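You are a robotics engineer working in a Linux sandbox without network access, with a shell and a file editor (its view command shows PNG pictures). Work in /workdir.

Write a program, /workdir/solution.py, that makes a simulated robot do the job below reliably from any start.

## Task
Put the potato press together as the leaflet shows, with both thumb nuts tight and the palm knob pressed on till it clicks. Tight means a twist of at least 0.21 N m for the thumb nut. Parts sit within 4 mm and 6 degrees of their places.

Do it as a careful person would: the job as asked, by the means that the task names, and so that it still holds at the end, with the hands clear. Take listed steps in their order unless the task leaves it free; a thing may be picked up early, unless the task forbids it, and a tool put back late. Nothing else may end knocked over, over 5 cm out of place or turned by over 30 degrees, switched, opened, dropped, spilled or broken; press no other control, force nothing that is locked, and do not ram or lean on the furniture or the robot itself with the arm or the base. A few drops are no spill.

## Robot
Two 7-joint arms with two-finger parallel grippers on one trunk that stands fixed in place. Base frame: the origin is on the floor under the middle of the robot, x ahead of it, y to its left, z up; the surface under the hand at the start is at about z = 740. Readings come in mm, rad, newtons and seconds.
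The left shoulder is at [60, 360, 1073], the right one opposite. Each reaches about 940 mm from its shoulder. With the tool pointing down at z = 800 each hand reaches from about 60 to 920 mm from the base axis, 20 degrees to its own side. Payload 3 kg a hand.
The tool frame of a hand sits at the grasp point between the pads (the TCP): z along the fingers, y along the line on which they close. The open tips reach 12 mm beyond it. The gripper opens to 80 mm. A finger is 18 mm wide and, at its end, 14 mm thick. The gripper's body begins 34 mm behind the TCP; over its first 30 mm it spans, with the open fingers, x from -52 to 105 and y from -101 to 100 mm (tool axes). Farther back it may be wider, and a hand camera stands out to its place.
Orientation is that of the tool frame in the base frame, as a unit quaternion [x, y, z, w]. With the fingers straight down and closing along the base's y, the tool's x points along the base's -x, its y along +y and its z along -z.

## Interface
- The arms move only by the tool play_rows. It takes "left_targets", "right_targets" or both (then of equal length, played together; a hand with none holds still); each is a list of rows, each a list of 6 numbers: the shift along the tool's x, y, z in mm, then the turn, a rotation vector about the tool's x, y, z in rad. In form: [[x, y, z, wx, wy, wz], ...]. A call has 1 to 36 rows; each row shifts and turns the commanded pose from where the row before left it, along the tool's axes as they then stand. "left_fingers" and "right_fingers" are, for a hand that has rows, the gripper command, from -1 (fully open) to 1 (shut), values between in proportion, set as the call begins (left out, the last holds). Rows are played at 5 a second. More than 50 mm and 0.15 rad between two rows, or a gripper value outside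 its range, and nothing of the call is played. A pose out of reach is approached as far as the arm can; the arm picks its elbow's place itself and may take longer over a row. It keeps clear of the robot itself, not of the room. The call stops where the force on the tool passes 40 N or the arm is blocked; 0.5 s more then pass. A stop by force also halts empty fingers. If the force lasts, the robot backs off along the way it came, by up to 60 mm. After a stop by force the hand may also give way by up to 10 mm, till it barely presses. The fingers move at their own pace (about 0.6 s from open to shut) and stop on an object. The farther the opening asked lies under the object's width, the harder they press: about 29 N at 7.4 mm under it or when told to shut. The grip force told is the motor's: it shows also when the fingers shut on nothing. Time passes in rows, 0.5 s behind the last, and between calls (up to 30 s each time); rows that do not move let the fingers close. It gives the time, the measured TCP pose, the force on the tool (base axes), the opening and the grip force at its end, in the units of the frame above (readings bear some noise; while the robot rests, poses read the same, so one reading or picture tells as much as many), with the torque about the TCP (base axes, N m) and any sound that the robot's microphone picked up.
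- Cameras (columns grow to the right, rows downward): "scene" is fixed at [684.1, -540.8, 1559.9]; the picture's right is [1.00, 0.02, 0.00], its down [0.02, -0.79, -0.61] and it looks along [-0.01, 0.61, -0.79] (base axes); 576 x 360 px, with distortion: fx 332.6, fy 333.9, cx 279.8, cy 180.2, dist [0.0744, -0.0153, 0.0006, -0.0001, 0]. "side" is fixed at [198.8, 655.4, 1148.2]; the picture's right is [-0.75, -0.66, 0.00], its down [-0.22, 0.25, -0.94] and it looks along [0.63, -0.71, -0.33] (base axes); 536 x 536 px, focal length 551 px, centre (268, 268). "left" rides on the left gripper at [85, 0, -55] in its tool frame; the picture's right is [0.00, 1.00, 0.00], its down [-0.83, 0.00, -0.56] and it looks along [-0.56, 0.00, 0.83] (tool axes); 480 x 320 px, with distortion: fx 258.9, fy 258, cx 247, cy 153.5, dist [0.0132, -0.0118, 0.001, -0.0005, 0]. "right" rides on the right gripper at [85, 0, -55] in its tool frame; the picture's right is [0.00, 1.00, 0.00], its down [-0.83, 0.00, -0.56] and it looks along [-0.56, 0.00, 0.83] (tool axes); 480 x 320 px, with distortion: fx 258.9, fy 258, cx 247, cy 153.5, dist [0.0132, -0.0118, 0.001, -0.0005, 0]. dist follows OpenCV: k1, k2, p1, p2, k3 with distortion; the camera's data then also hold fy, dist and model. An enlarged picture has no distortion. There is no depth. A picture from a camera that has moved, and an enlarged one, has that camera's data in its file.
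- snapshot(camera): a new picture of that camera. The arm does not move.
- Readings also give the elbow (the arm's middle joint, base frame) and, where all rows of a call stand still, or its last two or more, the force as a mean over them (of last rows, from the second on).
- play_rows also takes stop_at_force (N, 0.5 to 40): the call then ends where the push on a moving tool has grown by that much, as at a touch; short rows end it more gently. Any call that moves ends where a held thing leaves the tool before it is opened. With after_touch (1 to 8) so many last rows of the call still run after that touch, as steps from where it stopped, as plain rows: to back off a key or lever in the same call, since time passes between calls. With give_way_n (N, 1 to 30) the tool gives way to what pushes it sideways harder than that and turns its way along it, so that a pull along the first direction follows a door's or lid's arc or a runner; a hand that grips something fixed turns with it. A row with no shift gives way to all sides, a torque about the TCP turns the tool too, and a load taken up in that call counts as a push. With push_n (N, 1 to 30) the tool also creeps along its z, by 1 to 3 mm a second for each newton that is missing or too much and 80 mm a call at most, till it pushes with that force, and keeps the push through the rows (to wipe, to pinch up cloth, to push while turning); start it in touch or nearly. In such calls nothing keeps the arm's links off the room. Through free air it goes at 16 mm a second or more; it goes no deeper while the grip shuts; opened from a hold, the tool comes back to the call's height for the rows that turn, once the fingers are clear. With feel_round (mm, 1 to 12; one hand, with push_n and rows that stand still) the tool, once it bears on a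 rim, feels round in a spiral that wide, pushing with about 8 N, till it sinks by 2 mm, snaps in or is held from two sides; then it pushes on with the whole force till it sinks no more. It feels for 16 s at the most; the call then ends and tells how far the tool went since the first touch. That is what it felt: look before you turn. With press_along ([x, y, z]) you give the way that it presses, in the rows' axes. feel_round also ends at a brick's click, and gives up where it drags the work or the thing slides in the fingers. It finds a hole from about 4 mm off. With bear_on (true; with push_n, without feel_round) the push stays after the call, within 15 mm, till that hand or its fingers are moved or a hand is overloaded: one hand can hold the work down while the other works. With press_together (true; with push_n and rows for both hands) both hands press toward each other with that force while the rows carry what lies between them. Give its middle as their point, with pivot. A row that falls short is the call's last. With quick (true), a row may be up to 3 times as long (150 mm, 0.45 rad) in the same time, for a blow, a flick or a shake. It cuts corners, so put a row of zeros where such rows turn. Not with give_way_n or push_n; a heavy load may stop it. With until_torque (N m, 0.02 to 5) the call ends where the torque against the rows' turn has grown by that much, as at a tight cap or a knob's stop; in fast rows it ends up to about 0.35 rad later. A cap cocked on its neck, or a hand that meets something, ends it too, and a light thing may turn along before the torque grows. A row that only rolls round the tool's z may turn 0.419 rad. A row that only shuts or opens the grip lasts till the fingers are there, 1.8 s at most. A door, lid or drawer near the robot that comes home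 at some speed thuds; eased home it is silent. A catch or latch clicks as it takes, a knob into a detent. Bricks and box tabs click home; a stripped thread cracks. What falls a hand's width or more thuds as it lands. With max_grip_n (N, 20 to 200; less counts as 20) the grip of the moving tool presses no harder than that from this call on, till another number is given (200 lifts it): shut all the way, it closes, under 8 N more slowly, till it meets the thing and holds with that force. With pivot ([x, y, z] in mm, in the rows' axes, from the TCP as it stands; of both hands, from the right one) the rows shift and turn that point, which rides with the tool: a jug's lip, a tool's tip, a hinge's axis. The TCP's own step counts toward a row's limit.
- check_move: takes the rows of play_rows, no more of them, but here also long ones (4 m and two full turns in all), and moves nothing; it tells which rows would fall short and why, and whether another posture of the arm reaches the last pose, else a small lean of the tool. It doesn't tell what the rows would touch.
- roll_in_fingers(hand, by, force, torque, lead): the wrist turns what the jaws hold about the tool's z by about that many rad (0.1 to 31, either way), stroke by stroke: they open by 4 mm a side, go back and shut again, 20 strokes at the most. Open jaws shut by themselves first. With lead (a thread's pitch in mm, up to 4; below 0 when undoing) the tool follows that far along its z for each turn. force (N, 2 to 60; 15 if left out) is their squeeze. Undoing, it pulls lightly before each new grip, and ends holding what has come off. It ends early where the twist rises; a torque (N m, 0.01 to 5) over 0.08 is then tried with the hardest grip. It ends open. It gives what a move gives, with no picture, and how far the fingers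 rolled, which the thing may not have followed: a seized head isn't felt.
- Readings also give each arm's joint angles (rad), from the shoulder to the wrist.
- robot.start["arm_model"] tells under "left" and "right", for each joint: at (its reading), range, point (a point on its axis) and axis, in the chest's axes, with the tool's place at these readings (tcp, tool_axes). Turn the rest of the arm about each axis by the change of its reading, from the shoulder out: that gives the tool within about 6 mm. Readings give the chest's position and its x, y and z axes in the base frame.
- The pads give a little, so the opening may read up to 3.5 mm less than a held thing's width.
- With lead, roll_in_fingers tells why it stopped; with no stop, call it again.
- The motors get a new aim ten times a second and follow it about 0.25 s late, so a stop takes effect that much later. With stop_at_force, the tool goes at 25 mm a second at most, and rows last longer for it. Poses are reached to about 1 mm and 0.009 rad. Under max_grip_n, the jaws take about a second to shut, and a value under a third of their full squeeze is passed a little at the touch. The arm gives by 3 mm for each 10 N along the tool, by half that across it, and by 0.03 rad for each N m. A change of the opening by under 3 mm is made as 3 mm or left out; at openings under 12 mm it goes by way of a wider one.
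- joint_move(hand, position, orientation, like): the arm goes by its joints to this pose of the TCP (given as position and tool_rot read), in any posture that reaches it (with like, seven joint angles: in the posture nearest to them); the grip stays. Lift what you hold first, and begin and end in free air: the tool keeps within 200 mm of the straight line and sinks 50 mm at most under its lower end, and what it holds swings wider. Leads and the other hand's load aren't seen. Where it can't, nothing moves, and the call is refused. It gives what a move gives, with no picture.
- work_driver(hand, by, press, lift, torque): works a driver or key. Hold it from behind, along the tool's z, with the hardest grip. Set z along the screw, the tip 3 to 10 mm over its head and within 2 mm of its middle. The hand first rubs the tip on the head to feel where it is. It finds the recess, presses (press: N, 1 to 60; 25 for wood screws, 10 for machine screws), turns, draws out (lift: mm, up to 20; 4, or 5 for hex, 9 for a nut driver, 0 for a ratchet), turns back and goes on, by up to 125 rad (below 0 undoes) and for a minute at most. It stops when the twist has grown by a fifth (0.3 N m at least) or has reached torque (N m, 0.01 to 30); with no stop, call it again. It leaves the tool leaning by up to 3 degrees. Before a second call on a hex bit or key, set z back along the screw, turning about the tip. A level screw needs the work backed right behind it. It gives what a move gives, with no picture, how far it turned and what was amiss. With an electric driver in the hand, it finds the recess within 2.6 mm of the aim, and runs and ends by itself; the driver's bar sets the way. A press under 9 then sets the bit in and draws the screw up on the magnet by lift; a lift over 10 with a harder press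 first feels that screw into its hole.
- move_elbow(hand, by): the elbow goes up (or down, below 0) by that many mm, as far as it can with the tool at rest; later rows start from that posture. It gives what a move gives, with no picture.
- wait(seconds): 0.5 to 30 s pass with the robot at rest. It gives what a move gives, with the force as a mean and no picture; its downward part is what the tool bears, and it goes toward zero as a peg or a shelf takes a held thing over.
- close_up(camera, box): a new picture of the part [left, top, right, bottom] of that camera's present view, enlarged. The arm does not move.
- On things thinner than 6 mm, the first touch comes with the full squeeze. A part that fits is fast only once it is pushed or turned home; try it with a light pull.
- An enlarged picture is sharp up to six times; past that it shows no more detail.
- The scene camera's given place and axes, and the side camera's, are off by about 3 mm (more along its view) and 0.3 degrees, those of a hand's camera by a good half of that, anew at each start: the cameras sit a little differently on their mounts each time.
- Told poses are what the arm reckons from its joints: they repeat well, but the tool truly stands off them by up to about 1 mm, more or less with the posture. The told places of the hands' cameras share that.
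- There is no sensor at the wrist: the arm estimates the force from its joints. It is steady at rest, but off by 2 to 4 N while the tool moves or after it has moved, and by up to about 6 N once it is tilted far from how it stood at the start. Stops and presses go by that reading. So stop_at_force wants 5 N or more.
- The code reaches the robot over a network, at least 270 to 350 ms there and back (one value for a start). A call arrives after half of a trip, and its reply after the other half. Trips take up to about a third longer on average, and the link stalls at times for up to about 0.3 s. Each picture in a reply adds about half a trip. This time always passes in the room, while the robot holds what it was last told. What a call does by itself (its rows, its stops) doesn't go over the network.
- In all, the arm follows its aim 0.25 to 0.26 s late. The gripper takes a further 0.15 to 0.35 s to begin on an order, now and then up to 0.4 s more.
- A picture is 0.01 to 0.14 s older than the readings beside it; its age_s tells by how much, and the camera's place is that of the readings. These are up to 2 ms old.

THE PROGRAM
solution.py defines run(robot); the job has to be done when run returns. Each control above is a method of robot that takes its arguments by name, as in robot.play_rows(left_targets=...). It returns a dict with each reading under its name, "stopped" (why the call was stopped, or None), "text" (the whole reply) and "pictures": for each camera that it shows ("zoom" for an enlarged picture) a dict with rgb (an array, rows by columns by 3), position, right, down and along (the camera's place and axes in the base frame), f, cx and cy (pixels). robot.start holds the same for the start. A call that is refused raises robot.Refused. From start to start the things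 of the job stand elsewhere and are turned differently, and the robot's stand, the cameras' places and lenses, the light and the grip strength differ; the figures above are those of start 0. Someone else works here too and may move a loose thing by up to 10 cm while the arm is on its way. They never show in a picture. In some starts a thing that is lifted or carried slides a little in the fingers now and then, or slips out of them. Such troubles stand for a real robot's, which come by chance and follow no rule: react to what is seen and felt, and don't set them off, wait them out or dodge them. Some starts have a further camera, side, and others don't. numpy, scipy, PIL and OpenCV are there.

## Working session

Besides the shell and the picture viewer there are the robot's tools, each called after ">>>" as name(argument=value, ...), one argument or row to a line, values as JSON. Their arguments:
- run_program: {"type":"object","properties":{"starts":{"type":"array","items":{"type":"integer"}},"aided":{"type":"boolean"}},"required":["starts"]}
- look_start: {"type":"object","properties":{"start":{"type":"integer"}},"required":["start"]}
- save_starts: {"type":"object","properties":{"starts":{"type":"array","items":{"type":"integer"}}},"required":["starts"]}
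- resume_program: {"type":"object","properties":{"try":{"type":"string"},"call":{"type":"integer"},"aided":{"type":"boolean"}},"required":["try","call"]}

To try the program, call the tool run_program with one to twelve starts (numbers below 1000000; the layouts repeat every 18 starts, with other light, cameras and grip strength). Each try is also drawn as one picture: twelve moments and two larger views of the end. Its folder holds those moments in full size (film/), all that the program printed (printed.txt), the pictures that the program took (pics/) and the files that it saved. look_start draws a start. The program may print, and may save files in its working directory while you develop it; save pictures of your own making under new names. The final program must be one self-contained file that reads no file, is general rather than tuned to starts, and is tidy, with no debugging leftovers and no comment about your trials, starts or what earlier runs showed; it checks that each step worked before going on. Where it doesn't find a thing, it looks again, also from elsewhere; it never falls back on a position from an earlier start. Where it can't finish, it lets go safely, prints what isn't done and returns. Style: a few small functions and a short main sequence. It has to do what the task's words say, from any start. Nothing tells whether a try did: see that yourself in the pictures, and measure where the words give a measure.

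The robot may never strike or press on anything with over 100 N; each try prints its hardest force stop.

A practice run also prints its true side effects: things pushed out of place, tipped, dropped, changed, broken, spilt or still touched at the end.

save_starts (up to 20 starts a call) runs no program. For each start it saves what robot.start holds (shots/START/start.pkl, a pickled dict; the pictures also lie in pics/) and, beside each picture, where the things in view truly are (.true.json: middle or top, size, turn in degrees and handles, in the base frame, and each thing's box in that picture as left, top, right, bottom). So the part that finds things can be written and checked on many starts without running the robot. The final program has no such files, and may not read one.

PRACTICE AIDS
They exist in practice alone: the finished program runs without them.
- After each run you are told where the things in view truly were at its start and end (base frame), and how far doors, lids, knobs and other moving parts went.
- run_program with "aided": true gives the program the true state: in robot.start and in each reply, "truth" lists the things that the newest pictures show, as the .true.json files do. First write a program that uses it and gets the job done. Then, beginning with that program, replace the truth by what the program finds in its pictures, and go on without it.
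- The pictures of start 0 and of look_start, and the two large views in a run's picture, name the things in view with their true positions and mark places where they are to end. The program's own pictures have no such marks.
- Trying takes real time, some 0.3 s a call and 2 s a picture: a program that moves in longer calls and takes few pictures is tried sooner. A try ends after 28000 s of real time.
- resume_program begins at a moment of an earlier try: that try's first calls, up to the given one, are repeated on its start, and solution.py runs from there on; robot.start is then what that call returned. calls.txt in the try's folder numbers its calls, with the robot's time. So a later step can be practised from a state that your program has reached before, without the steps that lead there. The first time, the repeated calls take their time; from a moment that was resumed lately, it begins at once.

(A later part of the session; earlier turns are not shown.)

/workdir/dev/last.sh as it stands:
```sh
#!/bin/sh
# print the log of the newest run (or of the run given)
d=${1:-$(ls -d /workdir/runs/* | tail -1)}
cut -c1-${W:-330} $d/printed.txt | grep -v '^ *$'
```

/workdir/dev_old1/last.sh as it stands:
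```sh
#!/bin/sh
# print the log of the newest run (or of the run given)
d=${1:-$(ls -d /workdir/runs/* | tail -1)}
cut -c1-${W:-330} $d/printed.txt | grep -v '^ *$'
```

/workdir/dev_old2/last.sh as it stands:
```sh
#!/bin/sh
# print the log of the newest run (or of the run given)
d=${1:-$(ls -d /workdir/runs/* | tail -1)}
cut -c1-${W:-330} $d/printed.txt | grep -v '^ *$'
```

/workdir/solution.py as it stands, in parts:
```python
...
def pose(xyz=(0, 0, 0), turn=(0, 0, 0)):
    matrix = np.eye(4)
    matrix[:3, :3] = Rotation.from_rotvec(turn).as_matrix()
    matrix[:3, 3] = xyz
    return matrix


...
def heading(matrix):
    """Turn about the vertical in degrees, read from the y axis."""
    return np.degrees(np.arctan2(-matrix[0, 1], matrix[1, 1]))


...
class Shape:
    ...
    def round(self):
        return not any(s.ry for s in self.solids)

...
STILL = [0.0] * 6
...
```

>>> run_program(
  starts=[45,46,47,48,49,50],
  aided=true,
)

```text
start 45: the program ran to its end; ended at 560 s after 234 calls; force stops 1, the hardest at 40 N; side effects: none; picture: runs/015_start45/film.png
truly, at the start (base frame, mm): press base middle [721.0, -20.0, 825.0], turned -85.0 degrees; mash cup middle [729.0, 153.0, 759.0], turned -72.0 degrees; spacer sleeve middle [854.0, 277.0, 761.0], turned -160.0 degrees; spacer sleeve middle [510.0, 234.0, 761.0], turned -104.0 degrees; hopper cradle middle [568.0, 4.0, 746.0], turned 98.0 degrees; ricing disc middle [673.0, 253.0, 761.0], turned -95.0 degrees; hopper tube middle [761.0, 321.0, 770.0], turned 77.0 degrees; press plunger middle [590.0, 225.0, 797.0], turned -26.0 degrees; bridge bar middle [558.0, -279.0, 746.0], turned 100.0 degrees; buffer ring middle [802.0, -207.0, 744.0], turned 103.0 degrees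; thumb nut middle [757.0, -264.0, 747.0], turned -97.0 degrees; thumb nut middle [681.0, -280.0, 747.0], turned 23.0 degrees; palm knob middle [569.0, -132.0, 752.0], turned -135.0 degrees; disc rest middle [673.0, 253.0, 750.0], turned -95.0 degrees; rack rod middle [695.0, 413.0, 762.0], turned 0.0 degrees; rack rod middle [695.0, 446.0, 762.0], turned 0.0 degrees
truly, at the end (base frame, mm): press base middle [721.0, -20.0, 825.0], turned -85.0 degrees; mash cup middle [721.0, -19.0, 769.0], turned -77.0 degrees; spacer sleeve middle [715.0, 50.0, 777.0], turned 175.0 degrees; spacer sleeve middle [727.0, -90.0, 777.0], turned -94.0 degrees; hopper cradle middle [721.0, -20.0, 804.0], turned 95.0 degrees; ricing disc middle [722.0, -20.0, 802.0], turned -135.0 degrees; hopper tube middle [793.0, 215.0, 770.0], turned -30.0 degrees; press plunger middle [590.0, 225.0, 797.0], turned -26.0 degrees; bridge bar middle [558.0, -279.0, 746.0], turned 100.0 degrees; buffer ring middle [802.0, -207.0, 744.0], turned 103.0 degrees; thumb nut middle [757.0, -264.0, 747.0], turned -97.0 degrees; thumb nut middle [681.0, -280.0, 747.0], turned 23.0 degrees; palm knob middle [569.0, -132.0, 752.0], turned -135.0 degrees; rack rod middle [695.0, 413.0, 762.0], turned 0.0 degrees; rack rod middle [695.0, 446.0, 762.0], turned 0.0 degrees; rack rod middle [695.0, 479.0, 762.0], turned 0.0 degrees

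start 46: the program ran to its end; ended at 995 s after 306 calls; force stops 0; side effects: none; picture: runs/015_start46/film.png
truly, at the start (base frame, mm): press base middle [760.0, -7.0, 825.0], turned -95.0 degrees; mash cup middle [684.0, 145.0, 759.0], turned 6.0 degrees; spacer sleeve middle [660.0, -62.0, 761.0], turned -79.0 degrees; spacer sleeve middle [833.0, 308.0, 761.0], turned -176.0 degrees; hopper cradle middle [581.0, 9.0, 746.0], turned 98.0 degrees; ricing disc middle [697.0, 231.0, 761.0], turned -94.0 degrees; hopper tube middle [742.0, 337.0, 770.0], turned 138.0 degrees; press plunger middle [581.0, 167.0, 797.0], turned 54.0 degrees; bridge bar middle [573.0, -203.0, 746.0], turned -175.0 degrees; buffer ring middle [641.0, -138.0, 744.0], turned 64.0 degrees; thumb nut middle [571.0, -295.0, 747.0], turned -97.0 degrees; thumb nut middle [910.0, -315.0, 747.0], turned -102.0 degrees; palm knob middle [733.0, -272.0, 752.0], turned 176.0 degrees; disc rest middle [697.0, 231.0, 750.0], turned -94.0 degrees; rack rod middle [695.0, 413.0, 762.0], turned 0.0 degrees; rack rod middle [695.0, 446.0, 762.0], turned 0.0 degrees
truly, at the end (base frame, mm): press base middle [760.0, -7.0, 825.0], turned -95.0 degrees; mash cup middle [760.0, -8.0, 769.0], turned 1.0 degrees; spacer sleeve middle [754.0, -77.0, 777.0], turned -43.0 degrees; spacer sleeve middle [767.0, 63.0, 777.0], turned 163.0 degrees; hopper cradle middle [760.0, -8.0, 804.0], turned 85.0 degrees; ricing disc middle [760.0, -7.0, 802.0], turned -74.0 degrees; hopper tube middle [760.0, -8.0, 834.0], turned 93.0 degrees; press plunger middle [760.0, -8.0, 861.0], turned 35.0 degrees; bridge bar middle [761.0, -8.0, 892.0], turned -95.0 degrees; buffer ring middle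 [761.0, -8.0, 902.0], turned 67.0 degrees; thumb nut middle [754.0, -77.0, 905.0], turned -95.0 degrees; thumb nut middle [766.0, 63.0, 905.0], turned -80.0 degrees; palm knob middle [760.0, -8.0, 921.0], turned -158.0 degrees; rack rod middle [695.0, 413.0, 762.0], turned 0.0 degrees; rack rod middle [695.0, 446.0, 762.0], turned 0.0 degrees; rack rod middle [695.0, 479.0, 762.0], turned 0.0 degrees

start 47: the program ran to its end; ended at 1109 s after 316 calls; force stops 0; side effects: none; picture: runs/015_start47/film.png
truly, at the start (base frame, mm): press base middle [751.0, 29.0, 825.0], turned -93.0 degrees; mash cup middle [693.0, 205.0, 759.0], turned 57.0 degrees; spacer sleeve middle [569.0, 259.0, 761.0], turned -127.0 degrees; spacer sleeve middle [605.0, 119.0, 761.0], turned 171.0 degrees; hopper cradle middle [629.0, -14.0, 746.0], turned 92.0 degrees; ricing disc middle [571.0, 188.0, 761.0], turned -77.0 degrees; hopper tube middle [766.0, 320.0, 770.0], turned 5.0 degrees; press plunger middle [593.0, 348.0, 797.0], turned 156.0 degrees; bridge bar middle [551.0, 30.0, 746.0], turned -90.0 degrees; buffer ring middle [769.0, -280.0, 744.0], turned 22.0 degrees; thumb nut middle [699.0, -154.0, 747.0], turned 163.0 degrees; thumb nut middle [530.0, -99.0, 747.0], turned -157.0 degrees; palm knob middle [633.0, -233.0, 752.0], turned -26.0 degrees; disc rest middle [571.0, 188.0, 750.0], turned -77.0 degrees; rack rod middle [695.0, 463.0, 762.0], turned 0.0 degrees; rack rod middle [695.0, 496.0, 762.0], turned 0.0 degrees
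truly, at the end (base frame, mm): press base middle [752.0, 30.0, 825.0], turned -92.0 degrees; mash cup middle [752.0, 31.0, 769.0], turned 65.0 degrees; spacer sleeve middle [755.0, 100.0, 777.0], turned -116.0 degrees; spacer sleeve middle [749.0, -40.0, 777.0], turned 148.0 degrees; hopper cradle middle [752.0, 30.0, 804.0], turned 88.0 degrees; ricing disc middle [752.0, 30.0, 802.0], turned -85.0 degrees; hopper tube middle [752.0, 31.0, 834.0], turned -32.0 degrees; press plunger middle [752.0, 31.0, 861.0], turned 133.0 degrees; bridge bar middle [752.0, 31.0, 892.0], turned -92.0 degrees; buffer ring middle [769.0, -280.0, 744.0], turned 22.0 degrees; thumb nut middle [755.0, 100.0, 905.0], turned -131.0 degrees; thumb nut middle [749.0, -40.0, 905.0], turned -178.0 degrees; palm knob middle [633.0, -233.0, 752.0], turned -26.0 degrees; rack rod middle [695.0, 463.0, 762.0], turned 0.0 degrees; rack rod middle [695.0, 496.0, 762.0], turned 0.0 degrees; disc rest middle [571.0, 188.0, 750.0], turned -77.0 degrees

start 48: the program ran to its end; ended at 980 s after 295 calls; force stops 0; side effects: none; picture: runs/015_start48/film.png
truly, at the start (base frame, mm): press base middle [765.0, -20.0, 825.0], turned -90.0 degrees; mash cup middle [757.0, 140.0, 759.0], turned -99.0 degrees; spacer sleeve middle [524.0, 201.0, 761.0], turned -43.0 degrees; spacer sleeve middle [578.0, 343.0, 761.0], turned 10.0 degrees; hopper cradle middle [605.0, 14.0, 746.0], turned -123.0 degrees; ricing disc middle [609.0, 247.0, 761.0], turned -94.0 degrees; hopper tube middle [912.0, 257.0, 770.0], turned 103.0 degrees; press plunger middle [824.0, 338.0, 797.0], turned -45.0 degrees; bridge bar middle [533.0, -181.0, 746.0], turned -102.0 degrees; buffer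 ring middle [718.0, -193.0, 744.0], turned 70.0 degrees; thumb nut middle [541.0, -306.0, 747.0], turned 51.0 degrees; thumb nut middle [742.0, -249.0, 747.0], turned -23.0 degrees; palm knob middle [636.0, -156.0, 752.0], turned -8.0 degrees; disc rest middle [609.0, 247.0, 750.0], turned -94.0 degrees; rack rod middle [695.0, 413.0, 762.0], turned 0.0 degrees; rack rod middle [695.0, 446.0, 762.0], turned 0.0 degrees
truly, at the end (base frame, mm): press base middle [765.0, -20.0, 825.0], turned -90.0 degrees; mash cup middle [765.0, -20.0, 769.0], turned -119.0 degrees; spacer sleeve middle [765.0, -90.0, 777.0], turned -72.0 degrees; spacer sleeve middle [765.0, 50.0, 777.0], turned -9.0 degrees; hopper cradle middle [764.0, -19.0, 804.0], turned -90.0 degrees; ricing disc middle [764.0, -19.0, 802.0], turned -128.0 degrees; hopper tube middle [763.0, -20.0, 834.0], turned 53.0 degrees; press plunger middle [764.0, -20.0, 861.0], turned -75.0 degrees; bridge bar middle [765.0, -21.0, 892.0], turned -90.0 degrees; buffer ring middle [763.0, -21.0, 902.0], turned 81.0 degrees; thumb nut middle [765.0, -90.0, 905.0], turned 51.0 degrees; thumb nut middle [764.0, 50.0, 905.0], turned 61.0 degrees; palm knob middle [764.0, -20.0, 920.0], turned -2.0 degrees; rack rod middle [695.0, 413.0, 762.0], turned 0.0 degrees; disc rest middle [609.0, 247.0, 750.0], turned -94.0 degrees; rack rod middle [695.0, 446.0, 762.0], turned 0.0 degrees

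start 49: the program ran to its end; ended at 1174 s after 350 calls; force stops 0; side effects: none; picture: runs/015_start49/film.png
truly, at the start (base frame, mm): press base middle [767.0, -14.0, 825.0], turned -91.0 degrees; mash cup middle [746.0, 147.0, 759.0], turned 8.0 degrees; spacer sleeve middle [612.0, 364.0, 761.0], turned 134.0 degrees; spacer sleeve middle [635.0, 312.0, 761.0], turned 4.0 degrees; hopper cradle middle [633.0, -95.0, 746.0], turned -90.0 degrees; ricing disc middle [644.0, 244.0, 761.0], turned -98.0 degrees; hopper tube middle [805.0, 297.0, 770.0], turned -159.0 degrees; press plunger middle [639.0, 104.0, 797.0], turned 133.0 degrees; bridge bar middle [540.0, 88.0, 746.0], turned -102.0 degrees; buffer ring middle [552.0, -73.0, 744.0], turned 128.0 degrees; thumb nut middle [713.0, -249.0, 747.0], turned -140.0 degrees; thumb nut middle [656.0, -253.0, 747.0], turned 19.0 degrees; palm knob middle [552.0, -269.0, 752.0], turned 16.0 degrees; disc rest middle [644.0, 244.0, 750.0], turned -98.0 degrees; rack rod middle [695.0, 413.0, 762.0], turned 0.0 degrees; rack rod middle [695.0, 446.0, 762.0], turned 0.0 degrees
truly, at the end (base frame, mm): press base middle [767.0, -15.0, 825.0], turned -92.0 degrees; mash cup middle [768.0, -14.0, 769.0], turned -39.0 degrees; spacer sleeve middle [764.0, -85.0, 777.0], turned 129.0 degrees; spacer sleeve middle [769.0, 56.0, 777.0], turned 28.0 degrees; hopper cradle middle [766.0, -15.0, 804.0], turned -92.0 degrees; ricing disc middle [767.0, -16.0, 802.0], turned -135.0 degrees; hopper tube middle [766.0, -15.0, 833.0], turned 159.0 degrees; press plunger middle [766.0, -15.0, 861.0], turned 122.0 degrees; bridge bar middle [767.0, -14.0, 892.0], turned -92.0 degrees; buffer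 ring middle [552.0, -73.0, 744.0], turned 128.0 degrees; thumb nut middle [765.0, -85.0, 905.0], turned -146.0 degrees; thumb nut middle [764.0, -86.0, 920.0], turned 25.0 degrees; palm knob middle [552.0, -269.0, 752.0], turned 16.0 degrees; rack rod middle [695.0, 413.0, 762.0], turned 0.0 degrees; rack rod middle [695.0, 446.0, 762.0], turned 0.0 degrees; rack rod middle [695.0, 479.0, 762.0], turned 0.0 degrees

start 50: the program ran to its end; ended at 476 s after 178 calls; force stops 0; side effects: press sleeve1 on the floor; picture: runs/015_start50/film.png
truly, at the start (base frame, mm): press base middle [765.0, -5.0, 825.0], turned -89.0 degrees; mash cup middle [853.0, 247.0, 759.0], turned 4.0 degrees; spacer sleeve middle [607.0, 98.0, 761.0], turned -118.0 degrees; spacer sleeve middle [558.0, 177.0, 761.0], turned -150.0 degrees; hopper cradle middle [644.0, -22.0, 746.0], turned -92.0 degrees; ricing disc middle [665.0, 248.0, 761.0], turned -86.0 degrees; hopper tube middle [663.0, 329.0, 770.0], turned -100.0 degrees; press plunger middle [709.0, 147.0, 797.0], turned -125.0 degrees; bridge bar middle [554.0, -1.0, 746.0], turned 85.0 degrees; buffer ring middle [764.0, -352.0, 744.0], turned -135.0 degrees; thumb nut middle [521.0, -191.0, 747.0], turned -30.0 degrees; thumb nut middle [731.0, -270.0, 747.0], turned 69.0 degrees; palm knob middle [667.0, -234.0, 752.0], turned 120.0 degrees; disc rest middle [665.0, 248.0, 750.0], turned -86.0 degrees; rack rod middle [695.0, 413.0, 762.0], turned 0.0 degrees; rack rod middle [695.0, 446.0, 762.0], turned 0.0 degrees
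truly, at the end (base frame, mm): press base middle [765.0, -5.0, 825.0], turned -89.0 degrees; mash cup middle [853.0, 247.0, 759.0], turned 4.0 degrees; spacer sleeve middle [766.0, -75.0, 777.0], turned -137.0 degrees; spacer sleeve middle [560.0, 151.0, 11.0], turned 131.0 degrees; hopper cradle middle [644.0, -22.0, 746.0], turned -92.0 degrees; ricing disc middle [665.0, 248.0, 761.0], turned -86.0 degrees; hopper tube middle [663.0, 329.0, 770.0], turned -100.0 degrees; press plunger middle [709.0, 147.0, 797.0], turned -125.0 degrees; bridge bar middle [554.0, -1.0, 746.0], turned 85.0 degrees; buffer ring middle [764.0, -352.0, 744.0], turned -135.0 degrees; thumb nut middle [521.0, -191.0, 747.0], turned -30.0 degrees; thumb nut middle [731.0, -270.0, 747.0], turned 69.0 degrees; palm knob middle [667.0, -234.0, 752.0], turned 120.0 degrees; rack rod middle [695.0, 413.0, 762.0], turned 0.0 degrees; rack rod middle [695.0, 446.0, 762.0], turned 0.0 degrees; rack rod middle [695.0, 479.0, 762.0], turned 0.0 degrees
```

```bash
cd /workdir; W=230 dev/last.sh runs/015_start46 | sed -n '/^press plunger/,$p' | grep -v 'seen\|   base'; for s in 45 50; do echo "== $s"; grep -a -B4 -A1 -m1 '   !! at' runs/015_start$s/printed.txt | cut -c1-240; done
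```

```text
press plunger 0 time 353.9 call 153
   pick right [581.1 166.4 835.6] 65.0 tilt -12.0 cost 4.5
   grip 11.8 44.6 [ 0.68  0.93 -0.03] 0.53 bias [ 1.1 -0.4 -3.3] [-0.4  1.5 -0. ]
   held [-0.08 -0.45  0.08] [-0.3 -0.  -0. ] 0.69 11.8 #42 true [-2.0, -1.0] z -0 tilt 0
   down [ 1.1 -1.1 63.3] [1.2, 0.1, 1.4] {'stopped': 'stopped in row 3 (right hand): the force on the tool changed by as muc', 'time': 391.2}
   let go {'time': 393.2}
   check [ 0.1 -2.6 -1.1] 0.8 0.42 #44 true [-2.0, -2.0] z 0 tilt 0
bridge bar 0 time 398.3 call 172
   pick right [ 572.5 -203.3  755.1] 5.0 tilt -12.0 cost 7.6
   grip 27.8 43.6 [-0.67  0.56  0.2 ] 0.92 bias [ 0.1  0.  -0.1] [ 0.  -0.1 -0. ]
   held [-0.06  0.06 -0.03] [ 0.1 -0.1  0. ] 0.87 27.8 #48 true [-0.0, -0.0] z -0 tilt 0
   down [  0.7   0.5 169.6] [-2.3, -1.7, -0.4] {'stopped': 'stopped in row 2 (right hand): the force on the tool changed by as muc', 'time': 427.0}
   down [  0.5   0.6 169.1] [-1.0, -0.9, 2.1] {'stopped': 'stopped in row 1 (right hand): the force on the tool changed by as muc', 'time': 428.6}
   held [ 0.01 -0.    0.01] [ 0.  -0.3 -0. ] 0.88 27.8 #50 true [-1.0, -0.0] z -1 tilt 0
   down [-1.000e-01  5.000e-01  1.461e+02] [0.0, 0.1, 1.1] {'stopped': 'stopped in row 3 (right hand): the force on the tool changed by as muc', 'time': 441.4}
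   let go {'time': 443.4}
   check [-0.4 -1.  -0.1] 0.1 0.82 #52 true [0.0, -1.0] z 0 tilt 0
thumb nut -70 time 449.8 call 202
   pick right [ 571.5 -295.1  755. ] 25.0 tilt -0.0 cost 4.1
   grip 29.2 43.8 [-0.6   0.59  0.15] 0.85 bias [ 0.6  0.  -0.4] [ 0.3 -0.3 -0. ]
   held [ 0.23 -0.01 -0.13] [-0.  -0.1  0. ] 0.81 29.2 #56 true [-1.0, -0.0] z 0 tilt 0
   down [-69.5   0.8 165.6] [-0.3, -1.5, 1.4] {'stopped': 'stopped in row 2 (right hand): the force on the tool changed by as muc', 'time': 478.0}
   roll [753.7, -77.0, 917.1] [-0.12, 0.11, 0.11] 45.6 {'time': 545.0, 'fingers rolled': 17.977, 'strokes': 7}
   roll [753.9, -77.6, 914.4] [0.04, -0.01, 0.31] 45.6 {'time': 610.0, 'fingers rolled': 15.708, 'strokes': 6}
   roll [754.4, -77.2, 914.2] [-0.05, 0.07, 0.29] 45.6 {'stopped': 'the twist at the wrist rose to the torque asked for', 'time': 648.2, 'fingers rolled': 4.555, 'strokes': 4}
   let go {'time': 650.2}
   check [-0.3  0.4  0.2] 0.2 0.8 #58 true [-1.0, -0.0] z 0 tilt 0
thumb nut 70 time 654.5 call 225
   relay [540.   0. 740.]
   pick right [ 908.2 -315.2  757.7] 30.0 tilt -24.0 cost 17.7
   grip 28.5 43.7 [0.51 0.55 0.28] 0.74 bias [ 0.3  0.  -0.1] [0.1 0.  0. ]
   held [-1.05  0.11  0.16] [ 0.1  0.1 -0. ] 0.77 28.5 #62 true [-1.0, -0.0] z -0 tilt 0
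   pick left [540.   0. 755.] -55.0 tilt -0.0 cost 5.4
   grip 29.1 43.8 [-0.08 -0.13  0.12] 0.86 bias [ 0.5  0.2 -0.3] [ 0.9 -0.4 -0. ]
   held [ 0.26 -0.02 -0.14] [-0.1 -0.1  0. ] 0.86 28.9 #66 true [0.0, 1.0] z -0 tilt 1
   down [ 70.4   0.4 165.3] [-1.6, -2.1, 0.9] {'stopped': 'stopped in row 2 (left hand): the force on the tool changed by as much', 'time': 714.6}
   roll [766.1, 62.2, 915.7] [-0.1, -0.15, 0.03] 45.8 {'time': 782.1, 'fingers rolled': 19.024, 'strokes': 7}
   roll [765.9, 62.1, 913.0] [-0.05, -0.01, 0.03] 44.9 {'time': 846.2, 'fingers rolled': 15.708, 'strokes': 6}
   roll [765.9, 63.2, 912.3] [0.02, 0.03, 0.0] 44.7 {'stopped': 'the twist at the wrist rose to the torque asked for', 'time': 893.6, 'fingers rolled': 4.939, 'strokes': 5}
   let go {'time': 895.7}
   check [ 0.4 -0.3 -0.5] 0.3 0.8 #68 true [-0.0, 1.0] z 0 tilt 0
buffer ring 0 time 902.2 call 260
   pick right [ 640.6 -138.8  755.1] 40.0 tilt -12.0 cost 5.6
   grip 23.6 5.0 [0.78 0.63 0.01] 0.36 bias [-5.5 -0.2  2.1] [-0.1  0.2 -0. ]
   held [-0.32  0.06  0.17] [0.  0.1 0. ] 0.48 23.6 #72 true [-2.0, -1.0] z 1 tilt 0
   down [ -0.4   0.2 165.5] [0.2, -1.0, 1.4] {'time': 942.8}
   let go {'time': 944.8}
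   check [-0.4 -0.2  0.3] 0.3 0.83 #74 true [-1.0, -1.0] z 0 tilt 0
palm knob 0 time 949.7 call 282
   pick right [ 733.1 -272.6  758.6] 25.0 tilt -12.0 cost 5.2
   grip 40.9 44.2 [-0.57  0.56  0.05] 0.48 bias [ 0.1  0.  -0.1] [ 0.  -0.1 -0. ]
   held [ 0.05  0.08 -0.07] [ 0.1  0.1 -0. ] 0.46 40.9 #78 true [-1.0, -0.0] z 1 tilt 0
   HEARD snap time 976.9 call 296
   down [  0.4  -1.  165.8] [-2.3, -1.1, 3.0] {'stopped': 'stopped in row 2 (right hand): the force on the tool changed by as muc', 'time': 976.9, 'heard': 'snap'}
   let go {'time': 978.7}
   check [-0.8 -0.3  2.4] 0.1 0.6 #80 true [-1.0, -1.0] z 2 tilt 0
The potato press is put together.
== 45
spacer sleeve 70 time 152.7 call 55
   pick left [854.4 277.9 782.8] -25.0 tilt -6.0 cost 9.0
   seen [-2.08 -8.1  -0.  ] 0.04 [ 0.1  1.1  0.   1.   0.   0.9 -0.3]
the spacer sleeve is not where it was
   !! at 166.2 call 59 [('right', [430.0, -421.0, 1060.0], 79.8, {'time': 160.0}), ('left', [854.0, 276.0, 805.0], 80.2, {'time': 166.2})]
   !! truth [('base', [721.0, -20.0, 825.0], 0), ('cup', [729.0, 153.0, 759.0], 0), ('sleeve', [811.0, 205.0, 761.0], 0), ('sleeve', [727.0, -90.0, 777.0], 0), ('cradle', [568.0, 4.0, 746.0], 0), ('disc', [673.0, 253.0, 761.0], 0), ('tube',
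== 50
survey leaflet [839. -21.] 0.95 bar [553.  -1.] 0.92 sleeve [606.  98.] 0.89 sleeve [558. 178.] 0.87 nut [ 520. -192.] 0.86 cradle [644. -22.] 0.82 nut [ 730. -271.] 0.82 knob [ 666. -235.] 0.81 tube [662. 329.] 0.72 cup [852. 247.] 0.63 di
   pick right [557.5 177.3 782.8] 65.0 tilt -6.0 cost 5.9
   seen [-11.54  -3.68  -0.  ] 0.02 [ 0.6  0.9  0.3  1.5 -0.3  0.7 -0.2]
the spacer sleeve is not where it was
   !! at 124.2 call 40 [('right', [556.0, 178.0, 803.0], 80.0, {'time': 124.2}), ('left', [430.0, 420.0, 1060.0], 80.0, {'time': 117.0})]
   !! truth [('base', [765.0, -5.0, 825.0], 0), ('cup', [853.0, 247.0, 759.0], 0), ('sleeve', [607.0, 98.0, 761.0], 0), ('sleeve', [514.0, 213.0, 761.0], 0), ('cradle', [644.0, -22.0, 746.0], 0), ('disc', [665.0, 248.0, 761.0], 0), ('tube',
```

```bash
cd /workdir; f() { W=$3 dev/last.sh runs/015_start$1 | sed -n "/^$2/,\$p" | grep -v '!! truth\|^survey\|   base' | sed "s/{'stopped': 'stopped in row [0-9]* ([a-z]* hand): /{'/"; }; f 45 hopper.tube 200 | head -24; echo ==47; f 47 buffer 160 | head -20; echo ==49; f 49 thumb.nut.70 200 | head -30; echo ==50; f 50 spacer.sleeve.-70 200 | sed -n '8,40p'
```

```text
hopper tube 0 time 387.8 call 164
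   pick left [761.3 321.1 794.8] -25.0 tilt -6.0 cost 4.3
   seen [-0.05 -0.06 -0.  ] 0.67 [-0.   0.8  0.1  1.7 -0.   0.6 -0.4]
   grip 58.9 36.3 [-0.27 -0.12 -0.11] 0.73 bias [ 0.  -0.1  0. ] [-0.1 -0.1 -0. ]
   HEARD thud time 407.0 call 171
the left arm was stopped: stopped in row 16 (left hand): the held thing left the tool; the commanded pose is now the measured one
   !! at 407.0 call 171 [('right', [430.0, -420.0, 1060.0], 80.2, {'time': 358.7}), ('left', [730.0, 59.0, 995.0], 8.0, {'the held thing left the tool; the co
   pick right [ 513.6 -367.8  794. ] 20.0 tilt -0.0 cost 3.4
   seen [-8.65  0.94  0.  ] 0.14 [ 0.1  0.2 -0.1  2.5  0.   0.4 -0.4]
the hopper tube is not where it was
   !! at 477.1 call 201 [('right', [514.0, -367.0, 821.0], 80.2, {'time': 477.1}), ('left', [430.0, 420.0, 1060.0], 80.2, {'time': 473.1})]
   relay [540.   0. 740.]
   pick left [906.8 546.6 796.5] -0.0 tilt -30.0 cost 9.3
the left arm was stopped: stopped in row 25 (left hand): the force on the tool passed its limit at 40 N (the readings are from after the stop); the commanded pose is now the measured one
   !! at 546.6 call 226 [('right', [429.0, -420.0, 1060.0], 80.2, {'time': 507.3}), ('left', [906.0, 548.0, 891.0], 80.2, {'the force on the tool passed its l
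Not fitted: hopper tube, press plunger, bridge bar, thumb nut, thumb nut, buffer ring, palm knob
==47
==49
==50
   pick right [513.6 213.3 782.8] 70.0 tilt -6.0 cost 5.9
   seen [ 0.2 -0.5  0. ] 0.93 [ 0.6  0.9  0.3  1.5 -0.3  0.7 -0.2]
   grip 21.0 31.1 [ 0.05 -0.91 -0.01] 0.8 bias [-0.3  0.1  0.5] [ 0.6 -1.1 -0. ]
   HEARD thud time 221.8 call 73
the right arm was stopped: stopped in row 14 (right hand): the held thing left the tool; the commanded pose is now the measured one
   !! at 221.8 call 73 [('right', [610.0, 100.0, 981.0], 0.0, {'the held thing left the tool; the comm', 'time': 221.8, 'heard': 'thud'}), ('left', [430.0, 4
   HEARD thud time 223.7 call 74
   pick right [606.2  98.  782.8] 60.0 tilt -6.0 cost 6.3
   seen [ 0.12 -0.28  0.  ] 0.93 [ 0.5  0.8  0.2  1.6 -0.2  0.7 -0.2]
   grip 21.0 31.1 [ 0.12 -0.48  0.07] 0.88 bias [-0.1  0.1  0.4] [ 0.2 -0.8 -0. ]
   held [ 0.48 -0.   -0.39] [ 0.   0.1 -0. ] 0.86 21.0 #9 true [-1.0, 0.0] z -1 tilt 0
   down [-69.9  -0.4  99.2] [-0.7, -0.3, 3.9] {'time': 325.1}
   HEARD thud time 327.1 call 115
   let go {'time': 327.1, 'heard': 'thud'}
   check [ 0.7 -1.8 -3.8] 1.0 0.87 #11 true [0.0, 1.0] z -0 tilt 0
   check [ 0.1 -0.1 -1.8] 0.4 0.81 #12 true [0.0, 1.0] z -0 tilt 0
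spacer sleeve 70 time 336.8 call 120
the spacer sleeve is not to be seen
   !! at 336.8 call 120 [('right', [710.0, -97.0, 976.0], 79.5, {'time': 336.8}), ('left', [430.0, 420.0, 1060.0], 80.0, {'time': 295.0})]
the spacer sleeve is not to be seen
   !! at 381.9 call 144 [('right', [430.0, -420.0, 1060.0], 79.5, {'time': 366.0}), ('left', [540.0, 120.0, 1010.0], 80.0, {'time': 381.9})]
the spacer sleeve is not to be seen
   !! at 447.2 call 170 [('right', [430.0, -420.0, 1060.0], 79.5, {'time': 431.3}), ('left', [540.0, 120.0, 1010.0], 80.0, {'time': 447.2})]
Not fitted: spacer sleeve, mash cup, hopper cradle, ricing disc, hopper tube, press plunger, bridge bar, thumb nut, thumb nut, buffer ring, palm knob
```

```bash
cd /workdir; g() { W=$2 dev/last.sh runs/015_start$1 | grep -v '!! truth\|^survey\|   base' | sed "s/{'stopped': 'stopped in row [0-9]* ([a-z]* hand): /{'/"; }; echo ==47; g 47 190 | tail -28 | head -24; echo ==49; g 49 190 | awk '/^thumb nut/{f=1} f' | head -44; grep -a -m1 -A0 '!! truth' runs/015_start45/printed.txt | head -0; grep -a '!! truth' runs/015_start45/printed.txt | sed -n 2p | grep -o "('tube[^)]*)"; grep -a '!! truth' runs/015_start50/printed.txt | sed -n 2p | grep -o "('sleeve[^)]*)"
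```

```text
==47
the right arm was stopped: stopped in row 13 (right hand): the held thing left the tool; the commanded pose is now the measured one
   !! at 696.0 call 222 [('right', [600.0, -59.0, 954.0], 0.0, {'the held thing left the tool; the comm', 'time': 696.0, 'heard': 'thud'}), ('left'
   pick left [632.3 -54.  755. ] -10.0 tilt -0.0 cost 4.8
   seen [-3.5   0.81  0.  ] 0.44 [ 0.4  0.9  0.3  1.5 -0.3  0.8  0.6]
   grip 28.5 42.2 [-0.66 -0.26 -0.02] 0.36 bias [-5.  -0.4  3.7] [-0.7 -0.4  0. ]
   held [ 0.17 -0.05 -0.1 ] [-0.2 -0.   0. ] 0.6 28.5 #62 true [5.0, -3.0] z -0 tilt 179
   SHORT [754.8  98.6 919.7] [-1.1  0.3 -5. ] [ 0.     0.002 -0.003]
   down [ 69.6  -1.1 169.5] [-2.1, -0.8, 3.8] {'time': 775.4}
   SHORT [754.8  98.6 919.7] [-1.2  0.4 -4.7] [-0.003 -0.007 -0.005]
   down [ 69.5  -1.3 169.2] [2.9, -2.4, 10.9] {'time': 776.8}
   SHORT [754.9  98.6 950.2] [ 1.9 -0.9  9.7] [0.008 0.005 0.004]
   held [-0.69 -0.11  0.64] [-0.9  4.2  0. ] 0.56 28.5 #64 true [5.0, -3.0] z -2 tilt 176
   down [ 7.050e+01 -1.000e-01  1.696e+02] [-1.2, -0.9, 1.3] {'the force on the tool changed by as much', 'time': 787.4}
   SHORT [754.4  98.8 919.1] [-0.1  0.2 -5.1] [-0.003 -0.006  0.003]
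   down [ 7.030e+01 -1.000e-01  1.696e+02] [-1.2, 0.3, 8.7] {'time': 788.7}
   feel [ 73.8   4.  157.2] [-0.4, 0.2, 0.8] {'it sank and bears again, or is held fro', 'time': 798.6, 'the left tool went since the first touch': 
   roll [752.5, 99.4, 919.9] [-0.11, -0.26, -0.22] 45.0 {'time': 887.0, 'fingers rolled': 17.488, 'strokes': 9}
   roll [753.9, 100.5, 919.9] [-0.17, -0.04, -0.18] 44.2 {'time': 961.3, 'fingers rolled': 9.303, 'strokes': 7}
   roll [752.0, 99.5, 923.2] [0.11, -0.32, -0.19] 15.8 {'stopped': 'the grip shut on nothing', 'time': 1016.1, 'fingers rolled': 1.466, 'strokes': 3}
   let go {'time': 1018.4}
   check [ 0.9 -0.  -3.9] 0.2 0.62 #66 true [1.0, 1.0] z -0 tilt 180
   check [ 1.  -0.3 -3.9] 0.6 0.62 #67 true [1.0, 1.0] z -0 tilt 180
   check [ 0.9 -0.3 -4. ] 0.0 0.62 #68 true [1.0, 1.0] z -0 tilt 180
the thumb nut is not in its place
==49
thumb nut -70 time 518.5 call 225
   pick right [ 711.9 -249.7  755. ] 25.0 tilt -0.0 cost 4.5
   seen [0.7  0.76 0.  ] 0.85 [ 0.1  0.8  0.1  1.7 -0.1  0.6 -0.2]
   grip 28.6 37.8 [-0.2   0.06  0.1 ] 0.91 bias [ 0.7  0.1 -0.4] [ 0.3 -0.4 -0. ]
   held [ 0.22 -0.   -0.13] [-0.  -0.1  0. ] 0.91 28.6 #55 true [1.0, -0.0] z -0 tilt 0
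   down [-70.2  -0.2 165. ] [-1.6, 0.6, -0.2] {'time': 546.0}
   roll [765.4, -84.5, 916.9] [-0.16, -0.09, 0.16] 44.9 {'time': 609.9, 'fingers rolled': 17.977, 'strokes': 7}
   roll [765.6, -84.1, 914.0] [-0.03, -0.24, 0.05] 44.5 {'time': 673.3, 'fingers rolled': 15.708, 'strokes': 6}
   roll [765.5, -84.2, 913.4] [-0.02, 0.05, 0.07] 44.5 {'time': 739.8, 'fingers rolled': 12.392, 'strokes': 7}
   roll [765.6, -85.4, 912.7] [-0.06, 0.11, 0.14] 45.6 {'time': 810.4, 'fingers rolled': 15.708, 'strokes': 6}
   roll [765.3, -85.0, 912.6] [-0.08, -0.19, 0.17] 45.6 {'time': 870.6, 'fingers rolled': 12.566, 'strokes': 5}
   roll [764.9, -84.2, 911.8] [-0.05, -0.15, -0.02] 45.6 {'time': 942.5, 'fingers rolled': 15.882, 'strokes': 6}
the thumb nut does not get tight
   !! at 942.5 call 247 [('right', [765.0, -84.0, 912.0], 45.6, {'time': 942.5, 'fingers rolled': 15.882, 'strokes': 6}), ('left', [430.0, 420.0, 1060.0], 79.9, {'time': 449.8})]
   pick right [549.4 -77.5 755. ] 50.0 tilt -0.0 cost 4.5
   seen [-4.51 -0.72 -0.  ] 0.25 [ 0.4  0.6  0.2  2.1 -0.2  0.5 -0.2]
the thumb nut is not where it was
   !! at 1008.2 call 275 [('right', [548.0, -78.0, 776.0], 79.6, {'time': 1008.2}), ('left', [430.0, 420.0, 1060.0], 79.9, {'time': 1002.5})]
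   pick right [ 655.3 -252.9  755. ] 30.0 tilt -0.0 cost 4.5
   seen [ 0.31 -0.19  0.  ] 0.88 [ 0.1  0.6  0.   2.  -0.   0.5 -0.3]
   grip 28.6 38.4 [0.3  0.01 0.08] 0.9 bias [ 0.9  0.  -0.5] [ 0.1 -0.5 -0. ]
   held [ 0.21  0.01 -0.13] [ 0.  -0.1  0. ] 0.9 28.6 #61 true [0.0, 0.0] z -0 tilt 1
   down [-69.5   0.2 172.9] [-0.4, 0.2, 1.1] {'the force on the tool changed by as muc', 'time': 1094.8}
   down [-6.960e+01 -1.000e-01  1.729e+02] [-0.8, 0.3, 0.8] {'the force on the tool changed by as muc', 'time': 1096.3}
   held [-0.05  0.01 -0.02] [ 0.1  0.1 -0. ] 0.89 28.6 #63 true [1.0, 0.0] z -0 tilt 0
   down [-70.   -0.3 172.6] [-1.1, 0.9, 0.5] {'the force on the tool changed by as muc', 'time': 1109.3}
   down [-70.   -0.4 172.5] [-0.8, 0.5, 0.6] {'the force on the tool changed by as muc', 'time': 1110.9}
   feel [-71.2   0.  172.3] [-0.1, 1.3, 6.9] {'time': 1128.4, 'the right tool went since the first touch': [-0.8, -1.3, 0.0]}
   SHORT [763.6 -85.4 950.7] [1.1 0.8 5.1] [-0.002  0.007  0.006]
   held [-0.1   0.02  0.03] [ 0.1  0.3 -0. ] 0.9 28.6 #65 true [0.0, -0.0] z -0 tilt 1
   down [-69.7  -0.6 172.4] [-0.1, 1.3, -0.8] {'the force on the tool changed by as muc', 'time': 1141.2}
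   SHORT [763.8 -85.4 920.2] [-0.5 -0.2 -7.9] [-0.002 -0.009 -0.004]
   down [-69.7  -0.5 172.4] [-2.3, 0.3, 10.9] {'time': 1142.6}
   feel [-7.100e+01 -1.000e-01  1.725e+02] [3.3, 2.1, 6.7] {'time': 1159.7, 'the right tool went since the first touch': [-0.3, -1.2, 0.0]}
the thumb nut does not go on
   !! at 1159.7 call 342 [('right', [764.0, -86.0, 928.0], 28.6, {'time': 1159.7, 'the right tool went since the first touch': [-0.3, -1.2, 0.0]}), ('left', [430.0, 420.0, 1060.0], 79.9, {'t
Not fitted: thumb nut, thumb nut, buffer ring, palm knob
   SHORT [763.9 -86.4 965. ] [1.9 0.7 5.2] [-0.     0.006 -0.   ]
('tube', [793.0, 215.0, 770.0], 90)
('sleeve', [607.0, 98.0, 761.0], 0)
('sleeve', [560.0, 151.0, 11.0], 90)
```

```bash
cd /workdir; grep -n roll runs/015_start49/calls.txt | head -3; grep -a '   roll' runs/015_start48/printed.txt runs/015_start47/printed.txt | cut -d: -f2- | cut -c1-170 | head -9;  grep -a -h '   grip' runs/015_start48/printed.txt | tail -4 | cut -c1-30; grep -a -A9 '^palm' runs/015_start48/printed.txt | cut -c1-200 | tail -5
cat > /tmp/probe.py <<'E'

def run(robot):
    class R: pass
    side='right'
    def play(rows, **kw):
        return robot.play_rows(right_targets=rows, **kw)
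    def show(tag, r):
        print(tag, r['right_position'], round(heading(pose(turn=Rotation.from_quat(r['right_tool_rot']).as_rotvec())),1), 'F', r['right_wrist_force'], 'T', r['right_ft_torque'][2], 'w', r['right_gripper_width'], r['right_finger_force'], 'q7', r['right_joint angles'][6], r.get('heard',''), (r['stopped'] or '')[:90])
    def nut():
        r=robot.snapshot(camera='right')
        print('   ', [(t['name'][-4:], t['centre'], t['turn'] if 'turn' in t else [v for k,v in t.items() if 'turn' in k or 'yaw' in k], t['foot_top_z']) for t in r['truth'] if t['name'] in ('press base','thumb nut') and t['centre'][2]>800])
    show('start', play([STILL]*3)); nut()
    for stroke in range(4):
        q7 = play([STILL])['right_joint angles'][6]
        play([STILL]*3, right_fingers=-0.15)
        if stroke: play([[0,0,0,0,0,-total/8]]*8+[STILL]*2)
        else: play([[0,0,0,0,0,-0.2]]*5+[STILL]*2)
        show('open', play([STILL]*3))
        show('shut', play([STILL]*6, right_fingers=1))
        total=0
        for k in range(8):
            r=play([[0,0,0.05,0,0,0.1]]*3+[STILL]*3); total+=0.3
            show(f' {k}', r)
            if abs(r['right_ft_torque'][2])>0.9: break
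        nut()
    play([STILL]*3, right_fingers=-0.15)
    print(' '*3000)
E
cat dev/p[123]_*.py /tmp/probe.py > solution.py
```

```text
242:242 609.9 s roll_in_fingers
243:243 673.3 s roll_in_fingers
244:244 739.8 s roll_in_fingers
   roll [765.1, -89.7, 917.5] [-0.1, 0.21, -0.03] 45.5 {'time': 534.4, 'fingers rolled': 17.977, 'strokes': 7}
   roll [764.8, -90.1, 914.5] [-0.07, -0.03, -0.01] 45.2 {'time': 599.4, 'fingers rolled': 15.708, 'strokes': 6}
   roll [765.1, -90.6, 913.7] [-0.02, 0.08, 0.14] 45.5 {'stopped': 'the twist at the wrist rose to the torque asked for', 'time': 639.3, 'fingers rolled': 5.585, 'strokes
   roll [764.9, 50.2, 917.3] [-0.09, 0.07, 0.23] 45.5 {'time': 775.5, 'fingers rolled': 18.85, 'strokes': 7}
   roll [763.5, 50.8, 915.5] [0.33, -0.01, 0.12] 45.2 {'time': 840.4, 'fingers rolled': 15.708, 'strokes': 6}
   roll [763.4, 49.6, 915.6] [-0.04, 0.18, 0.31] 45.5 {'stopped': 'the twist at the wrist rose to the torque asked for', 'time': 879.1, 'fingers rolled': 4.66, 'strokes':
   roll [747.3, -39.9, 917.7] [0.03, -0.02, -0.22] 45.5 {'time': 550.4, 'fingers rolled': 17.977, 'strokes': 7}
   roll [747.2, -40.9, 913.9] [-0.04, 0.32, -0.28] 45.2 {'time': 617.4, 'fingers rolled': 15.708, 'strokes': 6}
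   roll [747.1, -40.2, 913.1] [-0.02, -0.04, -0.21] 45.8 {'stopped': 'the twist at the wrist rose to the torque asked for', 'time': 666.2, 'fingers rolled': 4.904, 'strok
   grip 28.7 33.3 [-0.47 -0.63
   grip 29.4 33.2 [-0.28 -0.21
   grip 23.8 5.1 [ 0.65 -1.14 
   grip 40.9 32.9 [ 1.   -0.63
   base [765.47 -20.41 739.66] 90.25 0.02 0.76
   HEARD snap time 962.2 call 285
   down [  0.3  -0.9 168.7] [1.2, -1.2, 5.8] {'stopped': 'stopped in row 2 (right hand): the force on the tool changed by as muc', 'time': 962.2, 'heard': 'snap'}
   let go {'time': 964.1}
   check [-0.9  1.3  2.4] 0.0 0.62 #77 true [-1.0, 0.0] z 2 tilt 0
```

>>> resume_program(
  try="015_start49",
  call=243,
  aided=true,
)

```text
start 49: the program ran to its end; ended at 782 s after 59 calls; force stops 0; side effects: press bridge is still touched; picture: runs/016_start49/film.png
truly, at the start (base frame, mm): press base middle [767.0, -14.0, 825.0], turned -91.0 degrees; mash cup middle [746.0, 147.0, 759.0], turned 8.0 degrees; spacer sleeve middle [612.0, 364.0, 761.0], turned 134.0 degrees; spacer sleeve middle [635.0, 312.0, 761.0], turned 4.0 degrees; hopper cradle middle [633.0, -95.0, 746.0], turned -90.0 degrees; ricing disc middle [644.0, 244.0, 761.0], turned -98.0 degrees; hopper tube middle [805.0, 297.0, 770.0], turned -159.0 degrees; press plunger middle [639.0, 104.0, 797.0], turned 133.0 degrees; bridge bar middle [540.0, 88.0, 746.0], turned -102.0 degrees; buffer ring middle [552.0, -73.0, 744.0], turned 128.0 degrees; thumb nut middle [713.0, -249.0, 747.0], turned -140.0 degrees; thumb nut middle [656.0, -253.0, 747.0], turned 19.0 degrees; palm knob middle [552.0, -269.0, 752.0], turned 16.0 degrees; disc rest middle [644.0, 244.0, 750.0], turned -98.0 degrees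; rack rod middle [695.0, 413.0, 762.0], turned 0.0 degrees; rack rod middle [695.0, 446.0, 762.0], turned 0.0 degrees
truly, at the end (base frame, mm): press base middle [741.0, -16.0, 828.0], turned -105.0 degrees; mash cup middle [743.0, -17.0, 772.0], turned -53.0 degrees; spacer sleeve middle [726.0, -84.0, 780.0], turned 116.0 degrees; spacer sleeve middle [762.0, 51.0, 780.0], turned 15.0 degrees; hopper cradle middle [742.0, -16.0, 807.0], turned -105.0 degrees; ricing disc middle [741.0, -17.0, 805.0], turned -150.0 degrees; hopper tube middle [740.0, -16.0, 836.0], turned 143.0 degrees; press plunger middle [738.0, -15.0, 864.0], turned 106.0 degrees; bridge bar middle [737.0, -14.0, 894.0], turned -105.0 degrees; buffer ring middle [552.0, -73.0, 744.0], turned 128.0 degrees; thumb nut middle [718.0, -82.0, 908.0], turned 170.0 degrees; thumb nut middle [656.0, -253.0, 747.0], turned 19.0 degrees; palm knob middle [552.0, -269.0, 752.0], turned 16.0 degrees; press leaflet middle [936.0, -20.0, 873.0], turned -90.0 degrees; disc rest middle [644.0, 244.0, 750.0], turned -98.0 degrees; rack rod middle [695.0, 413.0, 762.0], turned 0.0 degrees
```

```bash
cd /workdir; W=170 dev/last.sh runs/016_start49 | head -40
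```

```text
start [765.6, -84.0, 914.0] -92.3 F [-2.1, -0.8, 0.5] T 0.04 w 44.5 0.0 q7 1.895  
    [('base', [767.0, -14.0, 825.0], [-91.0], [740.0, 910.0]), (' nut', [766.0, -84.0, 906.0], [103.0], [899.0, 914.0])]
open [765.7, -83.8, 914.4] -34.9 F [-2.2, 0.3, 1.2] T -0.09 w 44.5 0.0 q7 0.96  
shut [765.5, -84.2, 914.4] -34.9 F [-2.3, -1.2, 1.0] T 0.0 w 28.6 37.9 q7 0.96  
 0 [765.5, -84.1, 914.3] -52.1 F [-6.1, -1.2, 2.1] T 0.07 w 28.6 38.5 q7 1.243  
 1 [765.6, -84.1, 914.2] -69.3 F [-3.8, -1.8, 2.4] T -0.08 w 28.6 37.9 q7 1.522  
 2 [765.6, -84.1, 914.2] -86.6 F [-2.4, 0.1, 3.0] T -0.01 w 28.6 38.2 q7 1.803  
 3 [765.7, -84.1, 914.1] -103.8 F [-1.6, 0.4, 3.3] T -0.03 w 28.6 38.1 q7 2.086  
 4 [765.6, -84.2, 914.1] -121.0 F [-3.3, -2.7, 3.3] T 0.16 w 28.6 37.9 q7 2.077  
 5 [765.5, -84.3, 914.1] -123.1 F [-4.0, -1.0, 5.6] T 0.04 w 28.6 38.2 q7 2.073  
 6 [765.3, -84.3, 914.1] -123.2 F [-1.0, -2.5, 5.4] T 0.14 w 28.6 37.9 q7 2.07  
 7 [765.4, -84.3, 914.1] -123.3 F [-2.5, -2.6, 6.1] T 0.12 w 28.6 38.3 q7 2.072  
    [('base', [767.0, -14.0, 825.0], [-91.0], [740.0, 910.0]), (' nut', [765.0, -84.0, 906.0], [12.0], [898.0, 913.0])]
open [765.6, -83.6, 912.6] 14.4 F [1.2, 0.6, 0.3] T -0.02 w 45.6 0.1 q7 -0.326  
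shut [765.7, -84.2, 912.5] 14.2 F [2.4, -1.3, -0.1] T -0.01 w 29.2 37.9 q7 -0.326  
 0 [765.7, -84.4, 912.5] -3.0 F [2.0, -1.2, -0.5] T 0.11 w 29.2 38.4 q7 -0.024  
 1 [765.7, -84.5, 912.4] -20.1 F [2.6, -1.7, 0.0] T 0.14 w 29.2 37.7 q7 0.272  
 2 [765.6, -84.6, 912.3] -37.4 F [0.6, -2.4, 1.0] T 0.15 w 29.2 38.1 q7 0.574  
 3 [765.6, -84.7, 912.3] -54.7 F [-2.4, -3.1, 2.6] T 0.07 w 29.2 38.1 q7 0.88  
 4 [765.4, -84.7, 912.2] -71.9 F [-3.3, -2.4, 1.6] T 0.02 w 29.2 37.9 q7 1.178  
 5 [765.4, -84.6, 912.0] -89.1 F [-3.0, -3.3, 2.7] T -0.09 w 29.2 38.3 q7 1.48  
 6 [765.3, -84.5, 912.0] -106.3 F [-2.5, -3.7, 3.1] T 0.28 w 29.2 37.6 q7 1.775  
 7 [765.2, -84.5, 911.9] -123.3 F [-4.1, -2.7, 4.0] T 0.12 w 29.2 38.3 q7 2.073  
    [('base', [767.0, -14.0, 825.0], [-91.0], [740.0, 910.0]), (' nut', [765.0, -84.0, 905.0], [-125.0], [898.0, 913.0])]
open [765.8, -83.1, 910.5] 14.0 F [-1.0, 0.8, 1.8] T 0.17 w 46.2 0.1 q7 -0.321  
shut [765.9, -84.1, 910.5] 13.9 F [0.7, 0.0, 1.8] T 0.04 w 28.6 37.8 q7 -0.323  
 0 [765.6, -84.3, 910.4] -2.4 F [0.1, -1.1, 2.2] T 0.35 w 28.6 38.2 q7 -0.038  
 1 [765.3, -84.2, 910.4] -19.8 F [-2.2, -6.5, 3.3] T 0.2 w 29.2 37.7 q7 0.265  
 2 [765.4, -84.3, 910.3] -37.2 F [-3.3, -3.8, 3.2] T 0.27 w 28.9 38.3 q7 0.571  
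 3 [765.2, -84.0, 910.3] -54.2 F [-5.5, -2.8, 3.4] T 0.3 w 29.2 38.2 q7 0.866  
 4 [764.9, -82.7, 910.2] -71.6 F [-3.5, -0.4, 4.4] T 0.11 w 28.9 38.1 q7 1.173  
 5 [765.3, -82.4, 910.1] -88.2 F [-4.0, 0.3, 4.6] T 0.39 w 28.6 38.4 q7 1.464  
 6 [765.7, -83.2, 910.2] -105.7 F [-0.7, -1.5, 5.5] T 0.29 w 28.9 37.9 q7 1.768  
 7 [765.9, -83.4, 910.3] -122.9 F [-0.1, -1.3, 6.2] T 0.24 w 29.2 38.3 q7 2.068  
    [('base', [767.0, -14.0, 825.0], [-91.0], [740.0, 910.0]), (' nut', [765.0, -84.0, 905.0], [-176.0], [898.0, 913.0])]
open [767.5, -83.3, 909.5] 13.9 F [7.7, 1.3, 1.8] T -0.33 w 46.2 0.0 q7 -0.318  
shut [767.4, -80.5, 908.0] 14.2 F [7.2, 7.7, -0.5] T 0.07 w 0.0 29.3 q7 -0.314  
 0 [768.0, -84.6, 909.7] -2.8 F [7.3, 0.7, 1.7] T 0.07 w 0.0 29.4 q7 -0.023  
 1 [768.8, -86.7, 908.7] -19.7 F [8.7, -3.1, 1.3] T 0.09 w 0.0 29.6 q7 0.265  
 2 [768.8, -88.6, 909.0] -37.0 F [6.7, -6.2, 1.7] T 0.21 w 0.0 29.7 q7 0.569  
```

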